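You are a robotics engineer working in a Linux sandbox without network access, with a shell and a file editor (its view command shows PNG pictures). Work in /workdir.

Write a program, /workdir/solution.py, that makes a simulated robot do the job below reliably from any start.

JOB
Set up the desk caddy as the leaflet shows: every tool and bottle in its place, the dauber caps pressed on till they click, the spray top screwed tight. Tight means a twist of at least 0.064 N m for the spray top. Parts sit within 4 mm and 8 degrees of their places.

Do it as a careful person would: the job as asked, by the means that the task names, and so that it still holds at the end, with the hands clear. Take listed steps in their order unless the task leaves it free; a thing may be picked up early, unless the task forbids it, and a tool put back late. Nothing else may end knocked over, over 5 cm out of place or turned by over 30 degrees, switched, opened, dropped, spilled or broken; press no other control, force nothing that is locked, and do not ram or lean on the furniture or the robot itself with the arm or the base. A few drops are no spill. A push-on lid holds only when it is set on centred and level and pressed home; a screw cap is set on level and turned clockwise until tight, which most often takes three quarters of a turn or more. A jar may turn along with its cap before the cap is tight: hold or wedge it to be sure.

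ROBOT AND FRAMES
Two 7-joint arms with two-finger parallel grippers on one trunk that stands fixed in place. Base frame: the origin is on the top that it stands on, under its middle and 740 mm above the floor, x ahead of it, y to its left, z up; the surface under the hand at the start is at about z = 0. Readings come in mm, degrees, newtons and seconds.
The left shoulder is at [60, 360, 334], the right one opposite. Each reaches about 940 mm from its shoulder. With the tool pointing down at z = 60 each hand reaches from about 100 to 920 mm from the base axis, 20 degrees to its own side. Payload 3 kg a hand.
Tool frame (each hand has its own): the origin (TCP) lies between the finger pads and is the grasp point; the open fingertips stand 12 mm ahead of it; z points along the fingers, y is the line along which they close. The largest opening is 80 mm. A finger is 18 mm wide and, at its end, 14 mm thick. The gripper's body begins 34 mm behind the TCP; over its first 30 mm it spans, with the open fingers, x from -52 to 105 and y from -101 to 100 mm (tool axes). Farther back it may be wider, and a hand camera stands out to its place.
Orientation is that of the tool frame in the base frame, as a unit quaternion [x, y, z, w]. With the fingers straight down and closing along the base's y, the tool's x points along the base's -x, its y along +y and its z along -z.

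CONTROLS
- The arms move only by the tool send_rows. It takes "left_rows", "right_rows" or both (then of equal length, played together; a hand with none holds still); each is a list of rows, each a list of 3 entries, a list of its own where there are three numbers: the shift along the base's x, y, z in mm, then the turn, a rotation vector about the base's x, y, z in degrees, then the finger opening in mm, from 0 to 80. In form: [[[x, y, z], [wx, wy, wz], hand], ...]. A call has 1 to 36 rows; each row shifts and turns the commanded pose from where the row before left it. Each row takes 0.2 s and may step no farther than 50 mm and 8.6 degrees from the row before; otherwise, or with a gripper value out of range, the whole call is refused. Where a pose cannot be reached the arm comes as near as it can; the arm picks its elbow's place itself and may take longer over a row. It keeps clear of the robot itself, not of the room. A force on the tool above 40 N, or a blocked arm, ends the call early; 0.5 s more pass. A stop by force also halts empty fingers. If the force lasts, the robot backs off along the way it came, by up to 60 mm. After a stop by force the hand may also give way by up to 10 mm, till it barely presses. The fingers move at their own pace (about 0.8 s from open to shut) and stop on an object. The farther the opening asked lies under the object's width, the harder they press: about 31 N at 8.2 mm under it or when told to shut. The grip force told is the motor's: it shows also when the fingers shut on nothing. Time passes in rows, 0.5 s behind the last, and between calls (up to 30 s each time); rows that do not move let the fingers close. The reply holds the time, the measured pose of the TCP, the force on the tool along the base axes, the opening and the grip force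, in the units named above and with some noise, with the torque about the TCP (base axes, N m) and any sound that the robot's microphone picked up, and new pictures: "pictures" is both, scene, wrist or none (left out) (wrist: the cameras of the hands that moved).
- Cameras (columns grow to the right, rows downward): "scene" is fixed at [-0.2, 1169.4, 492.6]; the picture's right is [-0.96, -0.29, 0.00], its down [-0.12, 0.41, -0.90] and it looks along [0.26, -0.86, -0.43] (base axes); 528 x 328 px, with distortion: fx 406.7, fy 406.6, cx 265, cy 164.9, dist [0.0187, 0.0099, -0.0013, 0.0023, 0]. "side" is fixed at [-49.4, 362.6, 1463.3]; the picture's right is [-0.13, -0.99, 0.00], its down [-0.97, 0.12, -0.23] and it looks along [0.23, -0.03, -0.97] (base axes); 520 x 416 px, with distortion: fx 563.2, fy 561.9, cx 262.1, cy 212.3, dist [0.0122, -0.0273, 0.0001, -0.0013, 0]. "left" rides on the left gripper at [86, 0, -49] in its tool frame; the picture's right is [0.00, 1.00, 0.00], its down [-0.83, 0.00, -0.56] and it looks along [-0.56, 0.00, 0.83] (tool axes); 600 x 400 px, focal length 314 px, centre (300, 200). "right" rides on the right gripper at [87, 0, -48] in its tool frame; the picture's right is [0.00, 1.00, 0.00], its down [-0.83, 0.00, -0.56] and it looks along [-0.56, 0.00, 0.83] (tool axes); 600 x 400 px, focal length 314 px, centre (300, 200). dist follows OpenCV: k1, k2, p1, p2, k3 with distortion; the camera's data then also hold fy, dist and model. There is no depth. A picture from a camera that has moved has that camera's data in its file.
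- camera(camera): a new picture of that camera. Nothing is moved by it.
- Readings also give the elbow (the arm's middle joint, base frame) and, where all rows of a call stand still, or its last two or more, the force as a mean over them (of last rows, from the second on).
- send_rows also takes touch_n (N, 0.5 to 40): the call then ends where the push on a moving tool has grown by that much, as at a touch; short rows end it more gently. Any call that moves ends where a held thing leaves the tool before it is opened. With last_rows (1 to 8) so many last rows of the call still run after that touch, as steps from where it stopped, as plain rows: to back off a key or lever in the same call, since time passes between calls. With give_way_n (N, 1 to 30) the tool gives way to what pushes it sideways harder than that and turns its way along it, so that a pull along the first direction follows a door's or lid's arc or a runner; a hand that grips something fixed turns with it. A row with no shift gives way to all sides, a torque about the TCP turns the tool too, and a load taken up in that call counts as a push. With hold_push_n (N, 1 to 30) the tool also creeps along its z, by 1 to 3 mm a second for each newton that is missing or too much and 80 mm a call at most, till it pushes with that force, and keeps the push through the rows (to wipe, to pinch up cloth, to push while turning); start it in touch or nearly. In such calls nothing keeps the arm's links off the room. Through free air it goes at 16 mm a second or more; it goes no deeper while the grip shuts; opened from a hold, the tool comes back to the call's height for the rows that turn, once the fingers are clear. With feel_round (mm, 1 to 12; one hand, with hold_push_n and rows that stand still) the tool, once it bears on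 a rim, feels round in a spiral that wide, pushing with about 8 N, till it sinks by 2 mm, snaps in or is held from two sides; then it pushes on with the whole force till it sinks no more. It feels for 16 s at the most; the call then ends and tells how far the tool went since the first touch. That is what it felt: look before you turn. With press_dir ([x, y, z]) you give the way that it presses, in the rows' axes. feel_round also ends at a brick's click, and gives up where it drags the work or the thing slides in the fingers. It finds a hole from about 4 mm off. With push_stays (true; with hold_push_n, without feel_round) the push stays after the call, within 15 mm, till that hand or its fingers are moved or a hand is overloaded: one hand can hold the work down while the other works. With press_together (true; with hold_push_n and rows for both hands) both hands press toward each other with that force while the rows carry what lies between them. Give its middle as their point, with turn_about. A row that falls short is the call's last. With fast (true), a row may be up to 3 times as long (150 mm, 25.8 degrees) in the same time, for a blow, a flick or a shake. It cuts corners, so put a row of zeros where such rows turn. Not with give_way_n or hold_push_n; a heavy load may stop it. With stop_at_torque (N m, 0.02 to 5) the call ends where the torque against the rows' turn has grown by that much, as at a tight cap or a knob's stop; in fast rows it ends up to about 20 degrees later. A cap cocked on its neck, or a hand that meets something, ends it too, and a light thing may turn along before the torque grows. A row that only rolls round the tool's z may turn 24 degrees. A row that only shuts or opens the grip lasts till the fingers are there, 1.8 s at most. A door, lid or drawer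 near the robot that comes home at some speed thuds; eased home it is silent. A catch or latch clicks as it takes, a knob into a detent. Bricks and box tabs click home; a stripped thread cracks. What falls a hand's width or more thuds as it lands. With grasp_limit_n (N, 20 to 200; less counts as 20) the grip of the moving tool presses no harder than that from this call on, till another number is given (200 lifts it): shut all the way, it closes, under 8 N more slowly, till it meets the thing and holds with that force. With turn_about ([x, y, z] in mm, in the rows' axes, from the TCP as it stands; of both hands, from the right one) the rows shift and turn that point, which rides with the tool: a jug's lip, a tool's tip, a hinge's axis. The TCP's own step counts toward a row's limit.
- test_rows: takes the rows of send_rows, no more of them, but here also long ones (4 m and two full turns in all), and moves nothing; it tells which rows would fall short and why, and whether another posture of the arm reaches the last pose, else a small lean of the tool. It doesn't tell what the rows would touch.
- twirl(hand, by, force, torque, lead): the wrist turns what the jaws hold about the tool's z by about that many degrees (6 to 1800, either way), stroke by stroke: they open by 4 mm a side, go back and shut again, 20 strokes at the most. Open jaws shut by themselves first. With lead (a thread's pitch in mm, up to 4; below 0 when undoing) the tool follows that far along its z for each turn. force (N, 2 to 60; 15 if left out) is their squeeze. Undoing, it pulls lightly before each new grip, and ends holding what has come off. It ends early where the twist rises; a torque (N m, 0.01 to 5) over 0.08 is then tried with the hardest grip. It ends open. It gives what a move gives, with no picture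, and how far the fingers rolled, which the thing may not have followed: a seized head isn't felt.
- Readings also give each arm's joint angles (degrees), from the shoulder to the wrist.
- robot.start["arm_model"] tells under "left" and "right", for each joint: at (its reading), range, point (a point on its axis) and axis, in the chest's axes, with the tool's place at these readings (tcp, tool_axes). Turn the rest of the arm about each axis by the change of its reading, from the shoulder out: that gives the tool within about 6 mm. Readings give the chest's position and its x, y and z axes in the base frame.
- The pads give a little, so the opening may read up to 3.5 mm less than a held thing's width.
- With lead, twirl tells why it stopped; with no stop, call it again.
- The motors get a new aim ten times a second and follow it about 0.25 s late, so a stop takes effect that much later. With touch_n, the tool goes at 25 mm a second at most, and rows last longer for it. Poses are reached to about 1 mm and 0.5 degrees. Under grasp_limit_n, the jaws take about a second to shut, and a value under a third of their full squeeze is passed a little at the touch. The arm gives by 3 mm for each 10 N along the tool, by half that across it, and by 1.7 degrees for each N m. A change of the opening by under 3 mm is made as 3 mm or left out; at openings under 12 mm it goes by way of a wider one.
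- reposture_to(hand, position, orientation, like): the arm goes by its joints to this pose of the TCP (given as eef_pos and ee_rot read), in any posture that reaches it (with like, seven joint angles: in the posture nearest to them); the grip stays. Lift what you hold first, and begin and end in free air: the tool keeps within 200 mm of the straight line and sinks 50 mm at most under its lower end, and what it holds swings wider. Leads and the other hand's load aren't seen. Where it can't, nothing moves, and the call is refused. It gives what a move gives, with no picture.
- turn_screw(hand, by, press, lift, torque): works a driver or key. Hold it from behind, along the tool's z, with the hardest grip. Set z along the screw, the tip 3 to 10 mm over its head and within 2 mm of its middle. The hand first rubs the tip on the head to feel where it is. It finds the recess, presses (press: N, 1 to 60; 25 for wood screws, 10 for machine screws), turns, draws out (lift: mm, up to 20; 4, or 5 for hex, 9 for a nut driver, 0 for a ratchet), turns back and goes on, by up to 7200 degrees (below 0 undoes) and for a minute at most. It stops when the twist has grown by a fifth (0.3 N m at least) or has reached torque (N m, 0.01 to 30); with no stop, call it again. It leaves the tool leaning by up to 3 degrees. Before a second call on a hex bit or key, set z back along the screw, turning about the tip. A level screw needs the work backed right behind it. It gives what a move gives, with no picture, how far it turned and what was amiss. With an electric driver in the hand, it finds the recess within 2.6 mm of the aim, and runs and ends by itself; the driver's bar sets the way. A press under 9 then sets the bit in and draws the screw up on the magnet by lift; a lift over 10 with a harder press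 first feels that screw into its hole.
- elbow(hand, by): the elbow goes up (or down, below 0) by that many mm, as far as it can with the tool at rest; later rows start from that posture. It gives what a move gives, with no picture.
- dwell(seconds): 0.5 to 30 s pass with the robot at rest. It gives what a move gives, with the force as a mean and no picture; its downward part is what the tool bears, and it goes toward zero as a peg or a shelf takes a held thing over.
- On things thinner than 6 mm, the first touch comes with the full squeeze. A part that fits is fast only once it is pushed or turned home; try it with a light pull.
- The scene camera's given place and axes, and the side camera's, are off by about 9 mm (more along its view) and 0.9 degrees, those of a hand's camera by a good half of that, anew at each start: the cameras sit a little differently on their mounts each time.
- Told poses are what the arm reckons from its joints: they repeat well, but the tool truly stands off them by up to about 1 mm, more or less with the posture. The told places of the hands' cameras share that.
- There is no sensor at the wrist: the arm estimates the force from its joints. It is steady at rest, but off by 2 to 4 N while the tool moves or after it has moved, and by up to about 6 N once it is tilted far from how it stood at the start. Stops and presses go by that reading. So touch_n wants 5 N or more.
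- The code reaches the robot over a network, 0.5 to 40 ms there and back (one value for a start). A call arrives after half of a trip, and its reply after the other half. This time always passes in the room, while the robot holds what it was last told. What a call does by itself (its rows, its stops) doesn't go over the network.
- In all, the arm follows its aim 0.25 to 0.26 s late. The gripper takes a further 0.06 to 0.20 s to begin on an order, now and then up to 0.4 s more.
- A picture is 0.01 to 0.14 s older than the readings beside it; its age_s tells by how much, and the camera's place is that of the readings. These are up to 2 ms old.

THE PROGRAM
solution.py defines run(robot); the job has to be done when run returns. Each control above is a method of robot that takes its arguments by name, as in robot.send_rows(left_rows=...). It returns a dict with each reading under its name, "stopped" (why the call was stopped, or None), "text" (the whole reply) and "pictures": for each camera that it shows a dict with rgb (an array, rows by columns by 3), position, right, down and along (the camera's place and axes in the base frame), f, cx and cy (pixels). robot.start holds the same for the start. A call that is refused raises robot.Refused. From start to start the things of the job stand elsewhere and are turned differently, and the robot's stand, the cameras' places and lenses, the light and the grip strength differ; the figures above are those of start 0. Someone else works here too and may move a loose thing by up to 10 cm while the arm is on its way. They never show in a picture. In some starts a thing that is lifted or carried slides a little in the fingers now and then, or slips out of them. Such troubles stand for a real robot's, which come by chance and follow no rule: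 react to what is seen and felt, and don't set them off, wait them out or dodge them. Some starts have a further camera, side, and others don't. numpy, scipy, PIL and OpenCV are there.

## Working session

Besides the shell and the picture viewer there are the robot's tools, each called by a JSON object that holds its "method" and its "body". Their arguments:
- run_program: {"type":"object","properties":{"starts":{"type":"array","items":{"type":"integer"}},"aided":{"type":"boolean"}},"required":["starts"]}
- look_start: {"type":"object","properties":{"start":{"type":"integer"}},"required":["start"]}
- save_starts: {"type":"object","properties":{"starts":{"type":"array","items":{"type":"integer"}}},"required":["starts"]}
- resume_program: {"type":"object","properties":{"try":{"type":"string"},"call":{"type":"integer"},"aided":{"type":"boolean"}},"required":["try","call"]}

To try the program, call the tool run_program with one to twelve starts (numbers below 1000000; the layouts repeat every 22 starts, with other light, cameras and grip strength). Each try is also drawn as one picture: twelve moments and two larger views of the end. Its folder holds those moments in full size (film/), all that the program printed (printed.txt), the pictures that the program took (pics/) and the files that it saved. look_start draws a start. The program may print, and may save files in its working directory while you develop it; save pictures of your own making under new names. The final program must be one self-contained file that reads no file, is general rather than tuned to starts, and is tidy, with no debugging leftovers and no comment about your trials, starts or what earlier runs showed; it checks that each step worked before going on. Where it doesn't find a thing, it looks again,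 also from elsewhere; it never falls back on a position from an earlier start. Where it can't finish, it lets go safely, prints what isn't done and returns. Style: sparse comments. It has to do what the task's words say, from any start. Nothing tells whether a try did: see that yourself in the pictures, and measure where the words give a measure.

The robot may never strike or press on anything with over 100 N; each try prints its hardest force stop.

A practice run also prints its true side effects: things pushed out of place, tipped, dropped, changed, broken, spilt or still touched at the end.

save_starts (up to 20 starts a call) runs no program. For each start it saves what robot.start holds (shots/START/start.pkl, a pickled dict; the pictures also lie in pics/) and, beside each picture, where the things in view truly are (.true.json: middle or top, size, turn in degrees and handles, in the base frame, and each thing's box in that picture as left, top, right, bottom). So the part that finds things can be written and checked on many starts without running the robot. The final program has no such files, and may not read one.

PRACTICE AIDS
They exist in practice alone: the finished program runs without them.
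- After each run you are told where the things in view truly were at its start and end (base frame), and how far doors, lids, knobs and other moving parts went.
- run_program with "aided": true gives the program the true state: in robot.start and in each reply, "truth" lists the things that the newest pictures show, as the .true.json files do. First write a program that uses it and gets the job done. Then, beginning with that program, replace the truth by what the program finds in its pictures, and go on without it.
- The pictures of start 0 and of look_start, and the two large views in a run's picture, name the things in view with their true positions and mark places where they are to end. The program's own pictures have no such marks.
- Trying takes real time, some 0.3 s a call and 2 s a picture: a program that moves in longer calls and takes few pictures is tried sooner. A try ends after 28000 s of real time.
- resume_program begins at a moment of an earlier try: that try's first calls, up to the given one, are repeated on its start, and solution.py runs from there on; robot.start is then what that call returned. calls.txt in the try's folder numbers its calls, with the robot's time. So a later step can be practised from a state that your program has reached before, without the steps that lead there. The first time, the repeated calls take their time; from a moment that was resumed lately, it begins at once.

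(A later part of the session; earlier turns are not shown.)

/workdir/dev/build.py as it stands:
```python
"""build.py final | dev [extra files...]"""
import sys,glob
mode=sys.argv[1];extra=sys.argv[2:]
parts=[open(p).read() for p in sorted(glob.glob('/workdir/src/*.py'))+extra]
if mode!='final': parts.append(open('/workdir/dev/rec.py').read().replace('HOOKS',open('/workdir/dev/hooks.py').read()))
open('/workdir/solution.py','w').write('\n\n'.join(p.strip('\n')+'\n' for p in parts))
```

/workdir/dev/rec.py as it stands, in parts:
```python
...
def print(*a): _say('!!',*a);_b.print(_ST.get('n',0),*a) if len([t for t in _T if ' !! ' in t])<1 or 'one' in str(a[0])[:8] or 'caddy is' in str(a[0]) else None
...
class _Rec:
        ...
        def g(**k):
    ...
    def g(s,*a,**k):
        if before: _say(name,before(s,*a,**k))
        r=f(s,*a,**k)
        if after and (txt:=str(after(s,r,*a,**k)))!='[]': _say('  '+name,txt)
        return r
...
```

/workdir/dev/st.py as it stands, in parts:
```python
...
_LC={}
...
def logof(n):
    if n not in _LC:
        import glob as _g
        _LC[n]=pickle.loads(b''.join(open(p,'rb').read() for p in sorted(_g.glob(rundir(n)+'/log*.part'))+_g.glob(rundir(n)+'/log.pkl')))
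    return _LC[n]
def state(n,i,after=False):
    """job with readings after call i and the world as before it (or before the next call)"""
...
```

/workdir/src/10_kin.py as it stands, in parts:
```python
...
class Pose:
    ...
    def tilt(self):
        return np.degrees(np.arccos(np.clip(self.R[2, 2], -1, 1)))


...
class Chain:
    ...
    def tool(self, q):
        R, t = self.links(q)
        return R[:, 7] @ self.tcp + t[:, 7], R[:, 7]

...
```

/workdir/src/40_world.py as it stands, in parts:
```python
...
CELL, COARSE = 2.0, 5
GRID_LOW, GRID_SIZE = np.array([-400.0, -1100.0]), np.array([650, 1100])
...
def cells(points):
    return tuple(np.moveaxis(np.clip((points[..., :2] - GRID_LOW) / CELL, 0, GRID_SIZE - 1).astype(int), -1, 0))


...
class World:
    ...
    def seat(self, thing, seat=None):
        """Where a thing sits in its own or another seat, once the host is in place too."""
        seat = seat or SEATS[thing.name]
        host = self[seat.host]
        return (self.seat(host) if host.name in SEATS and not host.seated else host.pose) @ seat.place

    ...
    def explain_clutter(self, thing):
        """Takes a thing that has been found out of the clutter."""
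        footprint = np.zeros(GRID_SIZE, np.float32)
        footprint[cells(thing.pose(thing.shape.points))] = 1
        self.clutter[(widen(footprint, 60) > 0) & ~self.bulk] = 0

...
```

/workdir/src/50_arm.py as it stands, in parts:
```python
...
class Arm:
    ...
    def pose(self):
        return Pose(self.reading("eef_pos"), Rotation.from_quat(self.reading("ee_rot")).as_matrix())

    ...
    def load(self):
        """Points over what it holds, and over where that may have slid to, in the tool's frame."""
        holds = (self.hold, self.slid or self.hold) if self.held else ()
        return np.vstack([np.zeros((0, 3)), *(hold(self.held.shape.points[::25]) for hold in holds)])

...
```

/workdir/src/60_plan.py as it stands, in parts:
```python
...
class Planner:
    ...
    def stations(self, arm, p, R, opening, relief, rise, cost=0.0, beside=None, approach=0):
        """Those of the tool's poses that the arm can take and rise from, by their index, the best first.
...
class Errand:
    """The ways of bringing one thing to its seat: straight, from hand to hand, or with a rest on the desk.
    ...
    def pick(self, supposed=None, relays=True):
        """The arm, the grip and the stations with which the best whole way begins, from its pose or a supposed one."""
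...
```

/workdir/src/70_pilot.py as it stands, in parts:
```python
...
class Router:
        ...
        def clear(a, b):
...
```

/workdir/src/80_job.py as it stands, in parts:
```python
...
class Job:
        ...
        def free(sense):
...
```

```bash
cd /workdir; grep -n "!!\|sidelong\|seek\|hand_over" runs/062_start660/trace.txt | cut -c1-140 | head -50; echo ======; grep -n "!!\|seek\|dome.*\(take\|insert\)\|take dome\|insert dome\|odd" runs/062_start678/trace.txt | cut -c1-140 | head -50
```

```text
26:71 t125 !! planted [732. -98.]
109:201 t414 !! first cap: it won't go in
120:210 t440 seek first cap
124:216 t453   seek [363.4 326.3  71.5] y-91.1 t0
405:604 t1076 seek dome brush
406:615 t1076 !! dome brush: the left hand finds no way there
407:615 t1076 seek dome brush
506:674 t1190   seek [184.4 209.1   0. ] y0.0 t0
533:702 t1279 seek cup
537:708 t1294   seek [361.  435.5   6. ] y-90.4 t0
585:811 t1502 hand_over creaser left s59 b-90 y90 -> s106 b-30 y-180
588:822 t1522   sidelong right side -1 roll 50 step 35 at [498. -53. 283.]
589:824 t1525   sidelong right side 1 roll 50 step 35 at [497.   1. 329.]
609:898 t1639 hand_over ruler left s60 b-90 y90 -> s134 b-45 y-180
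612:913 t1661   sidelong right side -1 roll 50 step 35 at [ 443. -160.  323.]
613:915 t1663   sidelong right side 1 roll 50 step 35 at [ 467. -102.  354.]
618:935 t1696 !! ruler: the right hand finds no way there
619:935 t1696 hand_over ruler right s134 b-45 y-180 -> s80 b-90 y0
623:950 t1754   sidelong left side -1 roll 50 step 35 at [412. 227. 258.]
624:952 t1756   sidelong left side 1 roll 50 step 35 at [447. 202. 203.]
627:961 t1771 hand_over ruler left s81 b-90 y0 -> s134 b45 y0
631:976 t1794   sidelong right side -1 roll 50 step 35 at [ 433. -133.  294.]
633:979 t1796   sidelong right side 1 roll 25 step 0 at [ 462. -134.  274.]
638:1005 t1824 !! ruler: the right hand finds no way there
639:1005 t1824 hand_over ruler right s134 b45 y0 -> s60 b-90 y90
643:1017 t1880   sidelong left side -1 roll 50 step 35 at [438. 210. 274.]
644:1019 t1882   sidelong left side 1 roll 50 step 35 at [492. 217. 229.]
659:1057 t1970 hand_over ruler right s80 b90 y-90 -> s134 b30 y90
662:1064 t1993   sidelong left side -1 roll 50 step 35 at [494. 222. 267.]
663:1066 t1996   sidelong left side 1 roll 50 step 35 at [456. 261. 223.]
674:1101 t2052 !! ruler: it has shifted in the fingers
701:1141 t2138 !! ruler: it won't go in
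710:1159 t2172 !! ruler: it won't go in
711:1159 t2172 hand_over ruler left s118 b29 y90 -> s60 b-90 y90
714:1165 t2194   sidelong right side -1 roll 50 step 35 at [564. -13. 273.]
715:1167 t2197   sidelong right side 1 roll 50 step 35 at [495. -28. 272.]
718:1176 t2211 hand_over ruler right s60 b-90 y90 -> s134 b30 y90
722:1187 t2231   sidelong left side -1 roll 50 step 35 at [532. 197. 274.]
723:1189 t2233   sidelong left side 1 roll 50 step 35 at [463. 201. 287.]
744:1244 t2323 !! ruler: it won't go in
754:1268 t2366 seek ruler
758:1274 t2379   seek [262.2 397.3   6. ] y-90.0 t0
764:1288 t2411 !! The caddy is set up.
======
26:67 t132 !! planted [ 732. -128.]
130:206 t428   odd {'heard': 'snap'}
153:233 t490   odd {'heard': 'snap'}
167:248 t522   odd {'heard': 'snap'}
213:321 t638 seek spray top
227:335 t662   seek [404.9 778.7  15. ] y24.2 t105
400:585 t976 seek dome brush
417:629 t1038   seek [539.7  25.8   0. ] y0.0 t0
418:629 t1038 !! dome brush: it isn't where it seemed
419:629 t1038 take dome brush left s38 b-8 y0 c8.2 at [539.7  25.8   0. ] y0.0 t0
424:636 t1082 insert dome brush left s39 b-8 y15 c5.5
425:639 t1087   odd {'heard': 'thud'}
426:639 t1087 !! dome brush: it slipped out of the left hand
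427:641 t1093 seek dome brush
445:647 t1108   seek [722.1  32.2   0. ] y0.0 t0
446:647 t1108 seek dome brush
463:687 t1168   seek [721.8  32.4   0. ] y0.0 t0
464:687 t1168 !! dome brush: no hand gets at it
465:687 t1168 seek dome brush
481:721 t1241   seek [721.7  32.3   0. ] y0.0 t0
482:721 t1241 !! dome brush: no hand gets at it
496:735 t1293 seek cup
500:741 t1306   seek [334.7 407.2   6. ] y-86.2 t0
594:1003 t1866 !! ruler: it has shifted in the fingers
604:1040 t2040 seek ruler
609:1053 t2058   seek [240.7 361.8   6. ] y-84.5 t0
614:1062 t2079 seek dome brush
631:1104 t2136   seek [721.8  32.4   0. ] y0.0 t0
632:1104 t2136 !! dome brush: no hand gets at it
637:1113 t2186 seek dome brush
654:1152 t2245   seek [721.8  32.5   0. ] y0.0 t0
655:1152 t2245 !! dome brush: no hand gets at it
661:1171 t2310 !! Not done: dome brush
```

```bash
cd /workdir/dev; export OMP_NUM_THREADS=1; cat > t_s678.py <<'E'
from st import *
L=logof('062_start678')
for i in range(631,642):
    r=L[i];print(i,{k:(np.round(v,1).tolist() if not isinstance(v,(str,type(None))) else v) for k,v in r.items() if k in ('clock','left_eef_pos','left_width','left_finger_force','left_contact_force','stopped','heard')},r.get('call',''))
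print([k for k in L[639] if k not in('pictures','world')]);print(L[639].get('text'))
for k in ('args','kw','arguments'):
    if k in L[639]:
        a=L[639][k];rows=a.get('left_rows');print([(np.round(x[0]).tolist(),np.round(x[1]).tolist(),x[2]) for x in rows])
E
timeout 200 python t_s678.py | cut -c1-2500; cd ..; grep -h "slipped" runs/0[45]*/trace.txt | sed 's/.*!! //; s/: it slipped.*//' | sort | uniq -c | sort -rn; sed -n 419,426p runs/062_start678/trace.txt
```

```text
631 {'stopped': None, 'clock': 1075.2, 'left_eef_pos': [539.7, 24.3, 77.0], 'left_contact_force': [-0.6, 0.3, -0.6], 'left_width': 62.0, 'left_finger_force': 0.0} ('send_rows', {'left_rows': [[[0.0, 0.0, 0.0], [0.0, 0.0, 0.0], 30.2], [[0.0, 0.0, 0.0], [0.0, 0.0, 0.0], 62], [[13.977415105238052, -30.365292329987824, -12.616666666666674], [0.2824105685102941, -0.11765152693517314, -2.287147068052524], 62], [[13.977415105238052, -30.365292329987824, -12.616666666666674], [0.2824105685102941, -0.11765152693517314, -2.287147068052524], 62], [[13.977415105238052, -30.36529232998788, -12.616666666666646], [0.2721280065052915, -0.13979971055743032, -2.2871470680525228], 62], [[13.977415105238052, -30.36529232998788, -12.616666666666646], [0.2721280065052915, -0.13979971055743032, -2.2871470680525228], 62], [[13.977415105238066, -30.365292329987824, -12.616666666666674], [0.2601118253029614, -0.16105728587694193, -2.287147068052524], 62], [[13.977415105238066, -30.365292329987824, -12.616666666666674], [0.2601118253029614, -0.16105728587694193, -2.287147068052524], 62], [[13.977415105238038, -30.365292329987824, -12.616666666666674], [0.24643857521019197, -0.18128882934382876, -2.287147068052523], 62], [[13.977415105238038, -30.365292329987824, -12.616666666666674], [0.24643857521019197, -0.18128882934382876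, -2.287147068052523], 62], [[13.977415105238066, -30.365292329987852, -12.61666666666666], [0.2311953630601067, -0.20036545384868867, -2.2871470680525223], 62], [[13.977415105238066, -30.365292329987852, -12.61666666666666], [0.2311953630601067, -0.20036545384868867, -2.2871470680525223], 62], [[13.977415105238038, -30.365292329987852, -12.616666666666674], [0.21447929728910353, -0.21816562981106213, -2.2871470680525263], 62], [[13.977415105238038, -30.365292329987852, -12.616666666666674], [0.21447929728910353, -0.21816562981106213, -2.2871470680525263], 62], [[13.977415105238038, -30.365292329987824, -12.61666666666666], [0.1963968692976715, -0.23457595939600992, -2.2871470680525197], 62], [[13.977415105238038, -30.365292329987824, -12.61666666666666], [0.1963968692976715, -0.23457595939600992, -2.2871470680525197], 62], [[13.977415105238094, -30.365292329987852, -12.616666666666674], [0.17706327503606434, -0.24949189892657508, -2.2871470680525285], 62], [[13.977415105238094, -30.365292329987852, -12.616666666666674], [0.17706327503606434, -0.24949189892657508, -2.2871470680525285], 62], [[13.977415105238038, -30.365292329987852, -12.616666666666674], [0.1566
632 {'stopped': None, 'clock': 1076.2, 'left_eef_pos': [539.6, 25.1, 77.3], 'left_contact_force': [-0.6, 0.9, -1.3], 'left_width': 62.0, 'left_finger_force': 0.1} ('send_rows', {'left_rows': [[[0, 0, 0], [0, 0, 0], 62], [[0, 0, 0], [0, 0, 0], 62]], 'pictures': 'wrist'})
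633 {'stopped': None} ('test_rows', {'left_rows': [[[-1.117004578819433, 1.295048916381738, -39.3], [0.071242613980396, 0.02985433075579267, -0.19944737113610422], 62]]})
634 {'stopped': None, 'clock': 1079.0, 'left_eef_pos': [539.1, 25.9, 38.5], 'left_contact_force': [-0.8, 0.1, 0.4], 'left_width': 62.0, 'left_finger_force': 0.0} ('send_rows', {'left_rows': [[[-1.117004578819433, 1.295048916381738, -2.299999999999997], [0.071242613980396, 0.02985433075579267, -0.19944737113610422], 62], [[0.0, 0.0, -4.625], [0.0, 0.0, 0.0], 62], [[0.0, 0.0, -4.625], [0.0, 0.0, 0.0], 62], [[0.0, 0.0, -4.625], [0.0, 0.0, 0.0], 62], [[0.0, 0.0, -4.625], [0.0, 0.0, 0.0], 62], [[0.0, 0.0, -4.625], [0.0, 0.0, 0.0], 62], [[0.0, 0.0, -4.625], [0.0, 0.0, 0.0], 62], [[0.0, 0.0, -4.625], [0.0, 0.0, 0.0], 62], [[0.0, 0.0, -4.625], [0.0, 0.0, 0.0], 62], [[0, 0, 0], [0, 0, 0], 62]], 'touch_n': 8.0})
635 {'stopped': None, 'clock': 1080.4, 'left_eef_pos': [539.1, 26.0, 38.5], 'left_contact_force': [-0.8, 0.3, 0.5], 'left_width': 50.7, 'left_finger_force': 23.4} ('send_rows', {'left_rows': [[[0, 0, 0], [0, 0, 0], 0.0]]})
636 {'stopped': None, 'clock': 1082.1, 'left_eef_pos': [538.5, 26.3, 77.5], 'left_contact_force': [-0.7, 1.2, -2.7], 'left_width': 50.7, 'left_finger_force': 23.9} ('send_rows', {'left_rows': [[[0.0, 0.0, 9.75], [0.0, 0.0, 0.0], 0.0], [[0.0, 0.0, 9.75], [0.0, 0.0, 0.0], 0.0], [[0.0, 0.0, 9.75], [0.0, 0.0, 0.0], 0.0], [[0.0, 0.0, 9.75], [0.0, 0.0, 0.0], 0.0], [[0, 0, 0], [0, 0, 0], 0.0], [[0, 0, 0], [0, 0, 0], 0.0]], 'pictures': 'wrist'})
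637 {'stopped': None} ('test_rows', {'left_rows': [[[0.0, 0.0, 50.0], [0.0, 0.0, 0.0], 0.0]]})
638 {'stopped': None, 'clock': 1084.1, 'left_eef_pos': [538.7, 27.1, 127.5], 'left_contact_force': [-0.6, 0.8, -1.5], 'left_width': 50.7, 'left_finger_force': 24.0} ('send_rows', {'left_rows': [[[0.0, 0.0, 25.0], [0.0, 0.0, 0.0], 0.0], [[0.0, 0.0, 25.0], [0.0, 0.0, 0.0], 0.0]]})
639 {'stopped': 'stopped (left hand): the held thing left the tool; the commanded pose is now the measured one', 'clock': 1086.6, 'left_eef_pos': [477.2, 1.9, 385.4], 'left_contact_force': [-2.2, 1.7, -1.5], 'left_width': 3.9, 'left_finger_force': 0.1, 'heard': 'thud'} ('reposture_to', {'hand': 'left', 'position': [476.79621290472073, 2.1377341918607726, 384.7757344502047], 'like': [27.7523279477738, -12.65817906736283, 18.01114188983893, 133.60053138614353, -49.33274320874871, 39.46852753732058, 37.427343195479295], 'orientation': [0.339430006643766, 0.8637283483155165, 0.16591168195263828, 0.33351750283547227]})
640 {'stopped': None, 'clock': 1087.6, 'left_eef_pos': [477.2, 1.8, 385.4], 'left_contact_force': [-2.1, 1.8, -1.5], 'left_width': 19.9, 'left_finger_force': 0.0} ('send_rows', {'left_rows': [[[0, 0, 0], [0, 0, 0], 20.0]]})
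641 {'stopped': None, 'clock': 1093.1, 'left_eef_pos': [477.2, 1.8, 385.4], 'left_contact_force': [-2.2, 1.7, -1.5], 'left_width': 19.9, 'left_finger_force': 0.0} ('dwell', {'seconds': 5})
['stopped', 'text', 'clock', 'left_eef_pos', 'left_ee_rot', 'left_contact_force', 'left_wrist_torque', 'left_width', 'left_finger_force', 'left_joint angles', 'left_elbow', 'right_eef_pos', 'right_ee_rot', 'right_contact_force', 'right_wrist_torque', 'right_width', 'right_finger_force', 'right_joint angles', 'right_elbow', 'chest position', 'chest axes', 'heard', 'stopped (left hand)', 'truth', 'call']
clock: 1086.6
left_eef_pos: [477.2, 1.9, 385.4]
left_ee_rot: [0.339, 0.864, 0.164, 0.335]
left_contact_force: [-2.2, 1.7, -1.5]
left_wrist_torque: [0.05, -0.24, -0.13]
left_width: 3.9
left_finger_force: 0.1
left_joint angles: [27.1, -12.7, 18.5, 133.6, -49.2, 39.1, 37.3]
left_elbow: [54.0, 334.1, 660.0]
right_eef_pos: [204.1, -755.0, 380.0]
right_ee_rot: [0.574, 0.819, 0.001, 0.002]
right_contact_force: [-0.9, -0.3, -3.1]
right_wrist_torque: [0.04, -0.12, -0.13]
right_width: 42.1
right_finger_force: 0.1
right_joint angles: [-69.2, -24.3, -0.7, 136.5, -0.1, 67.6, 0.1]
right_elbow: [39.8, -308.9, 655.8]
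chest position: [0.3, 0.0, 334.1]
chest axes: [[1.0, 0.0, 0.0], [0.0, 1.0, 0.0], [0.0, 0.0, 1.0]]
heard: thud
stopped (left hand): the held thing left the tool; the commanded pose is now the measured one
     12 dome brush
     10 spray top
      6 spritz bottle
      6 ruler
      5 mister
      5 creaser
      5 black dauber
      4 teal dauber
      4 scrubber
      3 divider
      2 first cap
      1 third cap
      1 pink dauber
      1 detail brush
      1 cup
629 t1038 take dome brush left s38 b-8 y0 c8.2 at [539.7  25.8   0. ] y0.0 t0
631 t1075   travel left [540.  24.  77.] c0.0 q[-8, 40, 44, 118, -56, 39, 89]
632 t1076   sight dome brush [-1.2  0.6  0. ] 0.0 0.63
634 t1079   feel False left [ 0.6 -0.5  0.5] F[-1.  0.  0.]
636 t1082   hold [-0.1  0.  -0.1] [ 0.  0. -0.] like 0.89 own w 50.7  
636 t1082 insert dome brush left s39 b-8 y15 c5.5
639 t1087   odd {'heard': 'thud'}
639 t1087 !! dome brush: it slipped out of the left hand
```

```bash
cd /workdir; grep -n "wall" src/*.py | cut -c1-170; cd dev; export OMP_NUM_THREADS=1; cat > t_w678.py <<'E'
from st import *
j=state('062_start678',688);W=j.world;t=W['dome brush'];print('wall',W.wall,np.round(t.centre),t.pose.tilt())
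for y in range(-700,801,100):
    k=cells(np.array([0,y,0.]))[1];col=W.bulk[:,k];x=GRID_LOW[0]+CELL*np.arange(len(col));free=np.flatnonzero(~col&(x<900))
    print(y,x[free.max()],end=' | ')
print()
W.explain_clutter(t)
def gd(g): return f"p{np.round(g.pose.p)} L{np.degrees(np.arccos(-g.pose.R[2,2])):.0f} c{g.cost:.1f}"
for wall in (W.wall,735,748):
    W.wall=wall;t0=time.time();e=Errand(j.planner,t,W.seat(t));p=e.pick()
    print(wall,p.cost,p.arm and (p.arm.name,gd(p.grip),np.round(p.stations[0].tool.R[:,2],2)),f'{time.time()-t0:.0f}s',flush=True)
for n in ('062_start660','054_start604','054_start626','054_start608','054_start612','054_start613','059_start647'):
    j=state(n,100);W=j.world;out=[]
    for y in range(-600,801,200):
        k=cells(np.array([0,y,0.]))[1];col=W.bulk[:,k];x=GRID_LOW[0]+CELL*np.arange(len(col));out.append(int(x[np.flatnonzero(~col&(x<900)).max()]))
    print(n,round(W.wall),out);import st;st._LC.clear()
E
timeout 400 python t_w678.py
```

```text
src/40_world.py:109:        self.wall = 630.0
src/40_world.py:164:            heights[int((self.wall - GRID_LOW[0]) / CELL):] = 2000
src/75_lookout.py:106:            self.world.wall = leaflet.pose(leaflet.shape.corners)[:, 0].max()
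Traceback (most recent call last):
  File "/workdir/dev/t_w678.py", line 2, in <module>
    j=state('062_start678',688);W=j.world;t=W['dome brush'];print('wall',W.wall,np.round(t.centre),t.pose.tilt())
                                                                                         ^^^^^^^^
  File "/workdir/src/40_world.py", line 99, in centre
    return self.pose(self.shape.centre)
           ~~~~~~~~~^^^^^^^^^^^^^^^^^^^
TypeError: 'NoneType' object is not callable
```

```bash
cd /workdir/dev; export OMP_NUM_THREADS=1; sed -i "s/^j=state('062_start678',688);W=j.world;t=W\['dome brush'\];/j=state('062_start678',688);W=j.world;t=W['dome brush'];t.pose=flat_pose(721.8,32.4,0,0);/" t_w678.py; timeout 400 python t_w678.py; sed -n 96,110p ../src/75_lookout.py
```

```text
wall 682.5090555488639 [722.  32.  28.] 0.0
-700 578.0 | -600 528.0 | -500 528.0 | -400 528.0 | -300 528.0 | -200 738.0 | -100 738.0 | 0 738.0 | 100 738.0 | 200 758.0 | 300 758.0 | 400 778.0 | 500 728.0 | 600 738.0 | 700 738.0 | 800 728.0 | 
682.5090555488639 inf None 0s
735 inf None 0s
748 inf None 0s
062_start660 703 [528, 528, 738, 738, 708, 708, 738, 728]
054_start604 627 [478, 478, 688, 688, 628, 628, 688, 688]
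054_start626 627 [478, 478, 688, 678, 628, 628, 688, 688]
054_start608 689 [528, 528, 728, 728, 748, 688, 738, 738]
054_start612 682 [538, 538, 738, 728, 758, 748, 738, 738]
054_start613 701 [688, 528, 528, 738, 728, 748, 698, 738]
059_start647 674 [528, 528, 728, 758, 728, 728, 728, 718]
        caddy.pose = caddy.pose if sure > 0.25 else None
        return sure > 0.25

    def find_leaflet(self, views):
        leaflet, y = self.world["leaflet"], self.world["caddy"].pose.p[1]
        pose, sure = self.world.find(leaflet, views, ((400, y - 300), (800, y + 300)))
        if sure > SURE:
            fits = [fit(leaflet.shape, pose @ Pose((aside, 0, 0)), views, (8, 8, 0.3, 0.1, 0.1, 2), slack=10)
                    for aside in range(-80, 81, 8)]
            leaflet.pose = max(fits, key=lambda fitted: fitted[1])[0]
            self.world.wall = leaflet.pose(leaflet.shape.corners)[:, 0].max()
        return sure > SURE

    def find_all(self, views):
        world = self.world
```

```bash
cd /workdir; python dev/build.py final && python -m py_compile solution.py && wc -l solution.py; grep -n "open(\|pickle\|truth\|imwrite\|np\.load\|planted\|_wrap" solution.py; awk '{ if (length($0)>m) m=length($0) } END {print m}' solution.py; mkdir -p dev/good063 && cp src/*.py dev/good063/; diff runs/060_start660/solution.py solution.py
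```

```text
2897 solution.py
129
1458c1458
< MEETING_GAP, HOVER, APPROACH = 120, 24, 60
---
> MEETING_GAP, SIDE_STEP, SIDE_ROLL, HOVER, APPROACH = 120, 35, 50, 24, 60
1666a1667,1677
>     def sidelong(self, arm, tool, side):
>         """A pose beside this one for a look from that side, rolled as far as there is room."""
>         relief, shares = self.world.relief(self.other(arm).held), side * np.linspace(0.25, 1, 4)
>         for roll, step in product((SIDE_ROLL, SIDE_ROLL / 2, 0), (SIDE_STEP, 0)):
>             p, R = tool(np.outer(shares, (0, step, 0))), tool.R @ rz(roll * shares)
>             beside = Pose(p[-1], R[-1])
>             links = own_gap(arm.chain.balls(arm.chain.posture_near(arm.posture, beside)[0][None]), relief)[0]
>             if links > 5 and not self.room(p, R, 80, relief).any() and arm.can_glide(beside):
>                 return beside
>         return tool
> 
1677a1689,1691
>         for side in (-1, 1):
>             tool = taken.pose @ Pose((0, side * SIDE_STEP, -back), rz(side * SIDE_ROLL))
>             cost += np.minimum(self.room(p + R @ tool.p, R @ tool.R, 80, relief), 2)
1678a1693
>             cost = cost + self.room(p + R @ backed(tool, back).p, R @ tool.R, 80, relief)
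2336c2351
<     def seek(self, thing):
---
>     def seek(self, thing, widely=False):
2345c2360
<         if near is not None and self.search_near(thing, near):
---
>         if near is not None and not widely and self.search_near(thing, near):
2349c2364,2365
<         if not self.spot(thing, self.survey(50), DESK) and not any(self.search_near(thing, at) for at in self.hunches):
---
>         found = self.spot(thing, self.survey(50), DESK)
>         if not found and not any(self.search_near(thing, at) for at in self.hunches + [near] * widely):
2516,2519d2531
<         def aside(side):
<             tools = (stations[1].tool @ Pose((0, 35 * side, 0), rz(roll * side)) for roll in (50, 25, 0))
<             return next(filter(taker.can_glide, tools), stations[1].tool)
< 
2521c2533
<             views = [seen_from(aside(side)) for side in (-1, 1)]
---
>             views = [seen_from(self.planner.sidelong(taker, stations[1].tool, side)) for side in (-1, 1)]
2777,2779c2789,2796
<         if not shove:
<             raise Impasse("no hand gets at it")
<         return self.shove(thing, *shove)
---
>         if shove:
>             return self.shove(thing, *shove)
>         # What lies out of reach hasn't had a close look, and may only be a lookalike.
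>         place = thing.centre
>         if thing.host is None:
>             self.world.lose(thing, place)
>             self.lookout.seek(thing, widely=True)
>         raise Impasse("no hand gets at it") if norm(thing.centre - place) < 30 else Setback("it isn't where it seemed")
```

{"method": "run_program", "body": {"starts": [700,701,702,703,704,705]}}

```text
start 700: the program ran to its end; ended at 6850 s after 3147 calls; force stops 7, the hardest at 64 N; side effects: none; picture: runs/063_start700/film.png
truly, at the start (base frame, mm): desk caddy middle [304.0, 313.0, 15.0], turned -87.0 degrees; spotted cup middle [539.0, 633.0, 39.0], turned -136.0 degrees; dome brush middle [539.0, 26.0, 28.0], turned 30.0 degrees; caddy divider middle [451.0, 279.0, 44.0], turned -92.0 degrees; pocket ruler middle [235.0, 579.0, 16.0], turned 170.0 degrees; paper creaser middle [323.0, 574.0, 17.0], turned 170.0 degrees; black dauber middle [388.0, 45.0, 39.0], turned 94.0 degrees; teal dauber middle [122.0, 118.0, 39.0], turned 105.0 degrees; pink dauber middle [321.0, 79.0, 39.0], turned -37.0 degrees; spritz bottle middle [257.0, 34.0, 40.0], turned 39.0 degrees; mini mister middle [537.0, -53.0, 41.0], turned -94.0 degrees; stamp scrubber middle [331.0, -51.0, 31.0], turned 176.0 degrees; mop brush middle [189.0, 580.0, 20.0], turned 170.0 degrees; glue pen middle [281.0, 585.0, 20.0], turned 170.0 degrees; detail brush middle [366.0, 559.0, 19.0], turned 170.0 degrees; dauber cap middle [454.0, 119.0, 10.0], turned -12.0 degrees
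truly, at the end (base frame, mm): desk caddy middle [246.0, 305.0, 15.0], turned -89.0 degrees; spotted cup middle [282.0, 409.0, 45.0], turned -89.0 degrees; dome brush middle [201.0, 412.0, 34.0], turned 136.0 degrees; caddy divider middle [448.0, 280.0, 44.0], turned 88.0 degrees; pocket ruler middle [183.0, 356.0, 81.0], turned -89.0 degrees; paper creaser middle [222.0, 357.0, 71.0], turned -89.0 degrees; black dauber middle [400.0, 41.0, 39.0], turned -4.0 degrees; teal dauber middle [289.0, 289.0, 45.0], turned 46.0 degrees; pink dauber middle [289.0, 239.0, 45.0], turned 18.0 degrees; spritz bottle middle [207.0, 288.0, 46.0], turned -143.0 degrees; mini mister middle [208.0, 239.0, 47.0], turned -63.0 degrees; stamp scrubber middle [208.0, 188.0, 37.0], turned -19.0 degrees; mop brush middle [295.0, 390.0, 94.0], turned 46.0 degrees; glue pen middle [269.0, 389.0, 73.0], turned 62.0 degrees; detail brush middle [282.0, 412.0, 85.0], turned 135.0 degrees; dauber cap middle [521.0, 661.0, 10.0], turned -26.0 degrees
divider: it won't go in
divider: it won't go in
divider: it won't go in
divider: it won't go in
divider: it won't go in
divider: it won't go in
divider: it won't go in
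divider: it won't go in
divider: it won't go in
divider: it won't go in
divider: it won't go in
divider: it won't go in
divider: it won't go in
divider: it won't go in
divider: it won't go in
divider: it won't go in
black dauber: it won't go in
black dauber: it won't go in
black dauber: it won't go in
black dauber: it won't go in
black dauber: it won't go in
black dauber: it won't go in
black dauber: it won't go in
black dauber: it won't go in
black dauber: it won't go in
black dauber: it won't go in
black dauber: it won't go in
black dauber: it won't go in
black dauber: it won't go in
black dauber: it won't go in
black dauber: it gets no further
spritz bottle: the right hand met something
spritz bottle: it has shifted in the fingers
mop brush: it slipped out of the left hand
teal dauber: the teal dauber is nowhere to be seen
divider: no hand gets at it
black dauber: the caddy doesn't look as it should
black dauber: the right hand met something
black dauber: the right hand falls short
black dauber: the right hand met something
black dauber: it slipped out of the right hand
black dauber: the caddy doesn't look as it should
black dauber: the right hand met something
black dauber: the right hand met something
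teal dauber: the teal dauber is nowhere to be seen
pink dauber: it isn't where it seemed
pink dauber: no hand gets at it
pink dauber: no hand gets at it
pink dauber: no hand gets at it
pink dauber: no hand gets at it
pink dauber: no hand gets at it
pink dauber: the pink dauber is nowhere to be seen
divider: no hand gets at it
black dauber: the caddy doesn't look as it should
black dauber: the right hand met something
black dauber: the right hand met something
black dauber: it slipped out of the right hand
black dauber: the caddy doesn't look as it should
black dauber: it gets no further
teal dauber: the teal dauber is nowhere to be seen
pink dauber: the pink dauber is nowhere to be seen
Not done: divider, black dauber, teal dauber, pink dauber, first cap, second cap, third cap, spritz bottle, spray top, dome brush, cup, glue pen, detail brush, mop brush, creaser, ruler

start 701: the program ran to its end; ended at 2189 s after 1132 calls; force stops 0; side effects: none; picture: runs/063_start701/film.png
truly, at the start (base frame, mm): desk caddy middle [316.0, 442.0, 15.0], turned -85.0 degrees; spotted cup middle [470.0, 539.0, 39.0], turned 3.0 degrees; dome brush middle [489.0, 221.0, 28.0], turned -89.0 degrees; caddy divider middle [459.0, 385.0, 44.0], turned -91.0 degrees; pocket ruler middle [224.0, 726.0, 16.0], turned 171.0 degrees; paper creaser middle [313.0, 723.0, 17.0], turned 171.0 degrees; black dauber middle [272.0, 61.0, 39.0], turned 46.0 degrees; teal dauber middle [325.0, 140.0, 39.0], turned 111.0 degrees; pink dauber middle [436.0, 129.0, 39.0], turned 134.0 degrees; spritz bottle middle [288.0, 252.0, 40.0], turned 27.0 degrees; mini mister middle [610.0, 157.0, 41.0], turned -51.0 degrees; stamp scrubber middle [639.0, 269.0, 31.0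], turned -1.0 degrees; mop brush middle [179.0, 725.0, 20.0], turned 171.0 degrees; glue pen middle [271.0, 733.0, 20.0], turned 171.0 degrees; detail brush middle [356.0, 708.0, 19.0], turned 171.0 degrees; dauber cap middle [160.0, 243.0, 10.0], turned -12.0 degrees
truly, at the end (base frame, mm): desk caddy middle [316.0, 442.0, 15.0], turned -85.0 degrees; spotted cup middle [346.0, 550.0, 45.0], turned -85.0 degrees; dome brush middle [265.0, 545.0, 34.0], turned -5.0 degrees; caddy divider middle [315.0, 462.0, 46.0], turned 5.0 degrees; pocket ruler middle [253.0, 490.0, 81.0], turned -85.0 degrees; paper creaser middle [288.0, 492.0, 71.0], turned -85.0 degrees; black dauber middle [360.0, 429.0, 45.0], turned 41.0 degrees; teal dauber middle [364.0, 381.0, 45.0], turned 165.0 degrees; pink dauber middle [369.0, 331.0, 45.0], turned 154.0 degrees; spritz bottle middle [279.0, 424.0, 46.0], turned -98.0 degrees; mini mister middle [282.0, 374.0, 47.0], turned 103.0 degrees; stamp scrubber middle [287.0, 324.0, 37.0], turned 35.0 degrees; mop brush middle [361.0, 531.0, 94.0], turned 91.0 degrees; glue pen middle [335.0, 529.0, 73.0], turned -179.0 degrees; detail brush middle [346.0, 553.0, 85.0], turned 123.0 degrees; dauber cap middle [364.0, 381.0, 80.0], turned -25.0 degrees
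second cap: it won't go in
dome brush: it slipped out of the left hand
dome brush: it slipped out of the left hand
cup: it slipped out of the left hand
ruler: it slipped out of the left hand
ruler: it slipped out of the right hand
ruler: it isn't where it was
The caddy is set up.

start 702: the program ran to its end; ended at 3013 s after 1508 calls; force stops 9, the hardest at 76 N; side effects: none; picture: runs/063_start702/film.png
truly, at the start (base frame, mm): desk caddy middle [333.0, 130.0, 15.0], turned -90.0 degrees; spotted cup middle [558.0, 447.0, 39.0], turned -126.0 degrees; dome brush middle [90.0, -57.0, 28.0], turned 116.0 degrees; caddy divider middle [471.0, 131.0, 44.0], turned -72.0 degrees; pocket ruler middle [314.0, 453.0, 16.0], turned 164.0 degrees; paper creaser middle [402.0, 439.0, 17.0], turned 164.0 degrees; black dauber middle [125.0, -169.0, 39.0], turned 176.0 degrees; teal dauber middle [285.0, -60.0, 39.0], turned 106.0 degrees; pink dauber middle [464.0, -54.0, 39.0], turned 89.0 degrees; spritz bottle middle [399.0, -94.0, 40.0], turned -94.0 degrees; mini mister middle [374.0, -180.0, 41.0], turned 27.0 degrees; stamp scrubber middle [277.0, -229.0, 31.0], turned -88.0 degrees; mop brush middle [269.0, 458.0, 20.0], turned 164.0 degrees; glue pen middle [362.0, 454.0, 20.0], turned 164.0 degrees; detail brush middle [443.0, 419.0, 19.0], turned 164.0 degrees; dauber cap middle [181.0, 50.0, 10.0], turned -161.0 degrees
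truly, at the end (base frame, mm): desk caddy middle [334.0, 131.0, 15.0], turned -90.0 degrees; spotted cup middle [371.0, 235.0, 45.0], turned -91.0 degrees; dome brush middle [159.0, -275.0, 26.0], turned 67.0 degrees; caddy divider middle [335.0, 151.0, 46.0], turned 0.0 degrees; pocket ruler middle [275.0, 183.0, 81.0], turned -90.0 degrees; paper creaser middle [311.0, 183.0, 71.0], turned -90.0 degrees; black dauber middle [377.0, 114.0, 45.0], turned 26.0 degrees; teal dauber middle [376.0, 64.0, 45.0], turned -56.0 degrees; pink dauber middle [377.0, 14.0, 45.0], turned 104.0 degrees; spritz bottle middle [293.0, 115.0, 46.0], turned 49.0 degrees; mini mister middle [295.0, 65.0, 47.0], turned 26.0 degrees; stamp scrubber middle [294.0, 15.0, 37.0], turned 2.0 degrees; mop brush middle [384.0, 214.0, 94.0], turned 87.0 degrees; glue pen middle [358.0, 215.0, 73.0], turned 84.0 degrees; detail brush middle [371.0, 237.0, 85.0], turned 127.0 degrees; dauber cap middle [377.0, 14.0, 80.0], turned -162.0 degrees
second cap: it won't go in
second cap: it won't go in
second cap: it won't go in
second cap: the left hand met something
second cap: the left hand met something
second cap: the left hand met something
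second cap: the left hand met something
second cap: the left hand met something
second cap: it isn't where it was
second cap: it isn't where it was
second cap: it isn't where it was
second cap: it isn't where it was
second cap: it isn't where it was
second cap: it isn't where it seemed
second cap: no hand gets at it
scrubber: the left hand falls short
spray top: it slipped out of the right hand
dome brush: no hand gets at it
dome brush: no hand gets at it
second cap: it isn't where it seemed
second cap: no hand gets at it
dome brush: no hand gets at it
second cap: no hand gets at it
dome brush: no hand gets at it
Not done: second cap, dome brush

start 703: the program ran to its end; ended at 1675 s after 906 calls; force stops 0; side effects: none; picture: runs/063_start703/film.png
truly, at the start (base frame, mm): desk caddy middle [301.0, -159.0, 15.0], turned -93.0 degrees; spotted cup middle [454.0, -59.0, 39.0], turned 143.0 degrees; dome brush middle [481.0, -479.0, 28.0], turned 3.0 degrees; caddy divider middle [467.0, -242.0, 44.0], turned -62.0 degrees; pocket ruler middle [194.0, 114.0, 16.0], turned 164.0 degrees; paper creaser middle [281.0, 98.0, 17.0], turned 164.0 degrees; black dauber middle [615.0, -433.0, 39.0], turned 141.0 degrees; teal dauber middle [503.0, -378.0, 39.0], turned -120.0 degrees; pink dauber middle [334.0, -379.0, 39.0], turned -7.0 degrees; spritz bottle middle [398.0, -354.0, 40.0], turned 29.0 degrees; mini mister middle [263.0, -347.0, 41.0], turned 148.0 degrees; stamp scrubber middle [101.0, -490.0, 31.0], turned 75.0 degrees; mop brush middle [149.0, 120.0, 20.0], turned 163.0 degrees; glue pen middle [241.0, 114.0, 20.0], turned 164.0 degrees; detail brush middle [323.0, 78.0, 19.0], turned 164.0 degrees; dauber cap middle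 [85.0, -223.0, 10.0], turned -76.0 degrees
truly, at the end (base frame, mm): desk caddy middle [301.0, -160.0, 15.0], turned -93.0 degrees; spotted cup middle [342.0, -60.0, 45.0], turned -91.0 degrees; dome brush middle [262.0, -49.0, 34.0], turned -121.0 degrees; caddy divider middle [303.0, -140.0, 46.0], turned -3.0 degrees; pocket ruler middle [244.0, -105.0, 81.0], turned -93.0 degrees; paper creaser middle [279.0, -107.0, 71.0], turned -93.0 degrees; black dauber middle [343.0, -178.0, 45.0], turned -162.0 degrees; teal dauber middle [340.0, -229.0, 45.0], turned 28.0 degrees; pink dauber middle [338.0, -279.0, 45.0], turned -22.0 degrees; spritz bottle middle [260.0, -174.0, 46.0], turned 50.0 degrees; mini mister middle [258.0, -225.0, 47.0], turned 175.0 degrees; stamp scrubber middle [256.0, -274.0, 37.0], turned -152.0 degrees; mop brush middle [356.0, -81.0, 94.0], turned 70.0 degrees; glue pen middle [329.0, -81.0, 73.0], turned 88.0 degrees; detail brush middle [343.0, -57.0, 85.0], turned 131.0 degrees; dauber cap middle [343.0, -178.0, 80.0], turned -63.0 degrees
scrubber: it has shifted in the fingers
The caddy is set up.

start 704: the program ran to its end; ended at 1794 s after 996 calls; force stops 0; side effects: none; picture: runs/063_start704/film.png
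truly, at the start (base frame, mm): desk caddy middle [320.0, 344.0, 15.0], turned -91.0 degrees; spotted cup middle [456.0, 462.0, 39.0], turned -85.0 degrees; dome brush middle [184.0, 210.0, 28.0], turned -17.0 degrees; caddy divider middle [444.0, 296.0, 44.0], turned -86.0 degrees; pocket ruler middle [256.0, 636.0, 16.0], turned 176.0 degrees; paper creaser middle [345.0, 639.0, 17.0], turned 176.0 degrees; black dauber middle [443.0, -27.0, 39.0], turned 28.0 degrees; teal dauber middle [500.0, 126.0, 39.0], turned -143.0 degrees; pink dauber middle [519.0, 32.0, 39.0], turned -134.0 degrees; spritz bottle middle [530.0, -115.0, 40.0], turned -2.0 degrees; mini mister middle [437.0, 168.0, 41.0], turned -65.0 degrees; stamp scrubber middle [340.0, 137.0, 31.0], turned 5.0 degrees; mop brush middle [211.0, 632.0, 20.0], turned 176.0 degrees; glue pen middle [302.0, 646.0, 20.0], turned 176.0 degrees; detail brush middle [389.0, 629.0, 19.0], turned 176.0 degrees; dauber cap middle [159.0, 444.0, 10.0], turned 11.0 degrees
truly, at the end (base frame, mm): desk caddy middle [321.0, 346.0, 15.0], turned -91.0 degrees; spotted cup middle [359.0, 450.0, 45.0], turned -89.0 degrees; dome brush middle [280.0, 456.0, 34.0], turned 147.0 degrees; caddy divider middle [321.0, 367.0, 46.0], turned 179.0 degrees; pocket ruler middle [261.0, 399.0, 81.0], turned -92.0 degrees; paper creaser middle [298.0, 399.0, 71.0], turned -91.0 degrees; black dauber middle [363.0, 330.0, 45.0], turned 101.0 degrees; teal dauber middle [361.0, 280.0, 45.0], turned -54.0 degrees; pink dauber middle [360.0, 230.0, 45.0], turned -121.0 degrees; spritz bottle middle [280.0, 331.0, 46.0], turned 42.0 degrees; mini mister middle [279.0, 282.0, 47.0], turned -65.0 degrees; stamp scrubber middle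 [278.0, 232.0, 37.0], turned 20.0 degrees; mop brush middle [373.0, 430.0, 94.0], turned 86.0 degrees; glue pen middle [347.0, 430.0, 73.0], turned 150.0 degrees; detail brush middle [358.0, 453.0, 85.0], turned 146.0 degrees; dauber cap middle [363.0, 330.0, 80.0], turned 7.0 degrees
ruler: the right hand finds no way there
The caddy is set up.

start 705: the program ran to its end; ended at 1806 s after 1061 calls; force stops 1, the hardest at 44 N; side effects: none; picture: runs/063_start705/film.png
truly, at the start (base frame, mm): desk caddy middle [305.0, 309.0, 15.0], turned -91.0 degrees; spotted cup middle [456.0, 420.0, 39.0], turned -149.0 degrees; dome brush middle [135.0, 230.0, 28.0], turned 2.0 degrees; caddy divider middle [489.0, 257.0, 44.0], turned -82.0 degrees; pocket ruler middle [227.0, 643.0, 16.0], turned 176.0 degrees; paper creaser middle [315.0, 647.0, 17.0], turned 176.0 degrees; black dauber middle [384.0, -54.0, 39.0], turned 49.0 degrees; teal dauber middle [491.0, 104.0, 39.0], turned 56.0 degrees; pink dauber middle [494.0, 45.0, 39.0], turned 171.0 degrees; spritz bottle middle [138.0, 70.0, 40.0], turned 7.0 degrees; mini mister middle [126.0, 131.0, 41.0], turned 119.0 degrees; stamp scrubber middle [530.0, -35.0, 31.0], turned -82.0 degrees; mop brush middle [182.0, 638.0, 20.0], turned 176.0 degrees; glue pen middle [273.0, 654.0, 20.0], turned 176.0 degrees; detail brush middle [360.0, 637.0, 19.0], turned 176.0 degrees; dauber cap middle [182.0, 311.0, 10.0], turned 16.0 degrees
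truly, at the end (base frame, mm): desk caddy middle [312.0, 313.0, 15.0], turned -93.0 degrees; spotted cup middle [356.0, 416.0, 45.0], turned -92.0 degrees; dome brush middle [276.0, 424.0, 34.0], turned 164.0 degrees; caddy divider middle [314.0, 333.0, 46.0], turned 177.0 degrees; pocket ruler middle [257.0, 369.0, 81.0], turned -94.0 degrees; paper creaser middle [291.0, 367.0, 71.0], turned -94.0 degrees; black dauber middle [353.0, 295.0, 45.0], turned -131.0 degrees; teal dauber middle [350.0, 246.0, 45.0], turned 115.0 degrees; pink dauber middle [347.0, 194.0, 45.0], turned 167.0 degrees; spritz bottle middle [271.0, 299.0, 46.0], turned -32.0 degrees; mini mister middle [268.0, 251.0, 47.0], turned 129.0 degrees; stamp scrubber middle [266.0, 200.0, 37.0], turned 19.0 degrees; mop brush middle [368.0, 396.0, 94.0], turned 47.0 degrees; glue pen middle [342.0, 396.0, 73.0], turned 90.0 degrees; detail brush middle [356.0, 418.0, 85.0], turned 127.0 degrees; dauber cap middle [347.0, 194.0, 80.0], turned 147.0 degrees
divider: it has shifted in the fingers
divider: it won't go in
divider: it has shifted in the fingers
first cap: it isn't where it was
ruler: it isn't where it was
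The caddy is set up.
```

```bash
cd /workdir; python - <<'E'
import cv2,numpy as np,json,glob
R='runs/063_start700/pics/'
N=sorted([f.split('/')[-1][:-4] for f in glob.glob(R+'*.png') if not f.split('/')[-1].startswith('000')],key=lambda n:int(n.split('_')[0]))[:36]
print(N)
ims=[]
for n in [N[k] for k in (1,2,5,6)]+N[16:32]:
    im=cv2.imread(R+n+'.png');c=json.load(open(R+n+'.json'))
    cv2.putText(im,n+str(np.round(c['position'])),(5,28),0,0.9,(0,255,255),2);ims.append(im)
cv2.imwrite('view/d700.png',cv2.resize(np.vstack([np.hstack(ims[k:k+5]) for k in range(0,20,5)]),None,fx=0.5,fy=0.5,interpolation=cv2.INTER_AREA))
E
sed -n 50,98p src/75_lookout.py
```

```text
['008_left', '010_left', '012_left', '015_left', '018_left', '020_left', '023_left', '025_left', '029_right', '031_right', '034_right', '036_right', '039_right', '041_right', '044_right', '046_right', '053_right', '068_right', '081_left', '086_left', '097_left', '101_left', '114_left', '117_left', '129_right', '133_right', '144_left', '149_left', '164_left', '179_left', '206_left', '217_left', '234_left', '244_left', '266_left', '277_left']

    def place_cameras(self, views):
        for arm in self.arms:
            if own := [view for view in views if view.camera is arm.camera]:
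                place_by_fingers(own[:8])

    def calibrate(self, views, *slacks):
        caddy, cameras = self.world["caddy"], [arm.camera for arm in self.arms]
        for slack in slacks:
            caddy.pose, _ = fit(caddy.shape, caddy.pose, views, (10, 10, 0, 0, 0, 5), slack=slack, cameras=cameras)
            self.place_cameras(views)

    def take_stock(self, scatter):
        """Finds the caddy, learns on it how the cameras sit, and finds all the rest."""
        world, caddy = self.world, self.world["caddy"]
        for arm in self.arms:
            out = (arm.pose.p - arm.chain.shoulder) * (1, 1, 0)
            with suppress(NoWay):
                arm.glide(arm.pose.shifted(min(0, 450 - norm(out)) * unit(out)).at_height(380))
        for arm in self.arms:
            arm.swing(arm.berth.tool, arm.berth.posture)
        for more in (0, 50):
            views = self.survey(min(scatter + more, 60))
            if self.find_caddy(views) and self.find_leaflet(views):
                break
        if caddy.pose is None:
            raise Setback("the caddy is nowhere to be seen")
        world.map_clutter(views)
        for arm in self.arms[::-1]:
            close = []
            for _ in range(2):
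                with suppress(NoWay):
                    close.append(self.look_at(caddy.pose(UP * 30), (240, 460), close, [arm]))
            views += close
            self.calibrate(views, 3, 1.5)
        self.find_all(views)

    def find_caddy(self, views):
        world, caddy = self.world, self.world["caddy"]
        self.place_cameras(views)
        caddy.pose, sure = world.find(caddy, views)
        if sure > LIKELY:
            self.calibrate(views, 10, 6)
            either_way = [world.settle(caddy, caddy.pose @ flat_pose(0, 0, 0, yaw), views, BARE, 14)[0] for yaw in (0, 180)]
            caddy.pose, sure = max((world.settle(caddy, pose, views, BARE) for pose in either_way), key=lambda found: found[1])
            self.calibrate(views, 6, 3, 2)
        caddy.pose = caddy.pose if sure > 0.25 else None
        return sure > 0.25
```

View /workdir/view/d700.png

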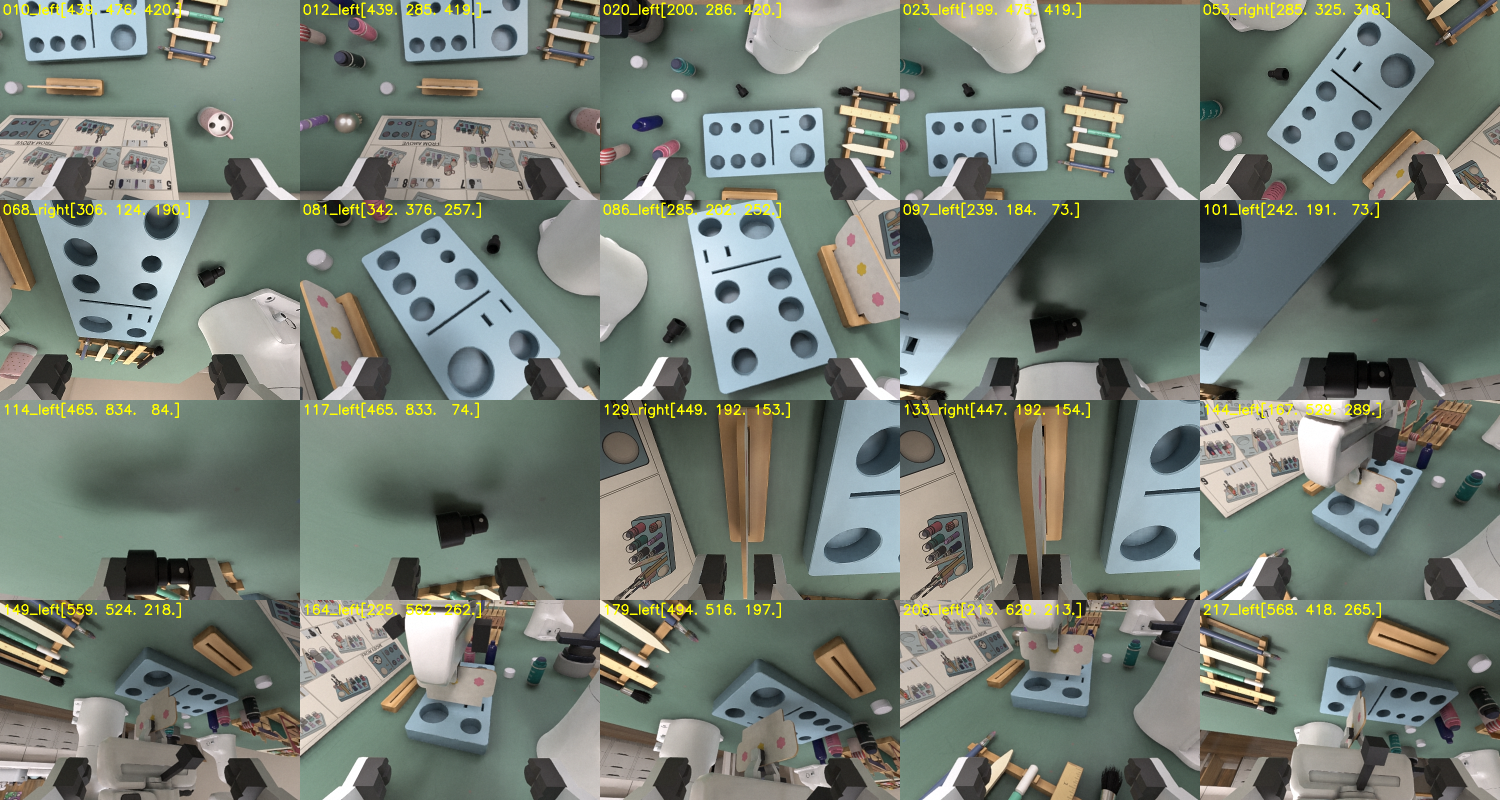

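{"method": "save_starts", "body": {"starts": [700]}}

```text
shots/700: start.pkl, pics/000_scene.true.json, pics/000_right.true.json, pics/000_left.true.json, pics/000_side.true.json
```

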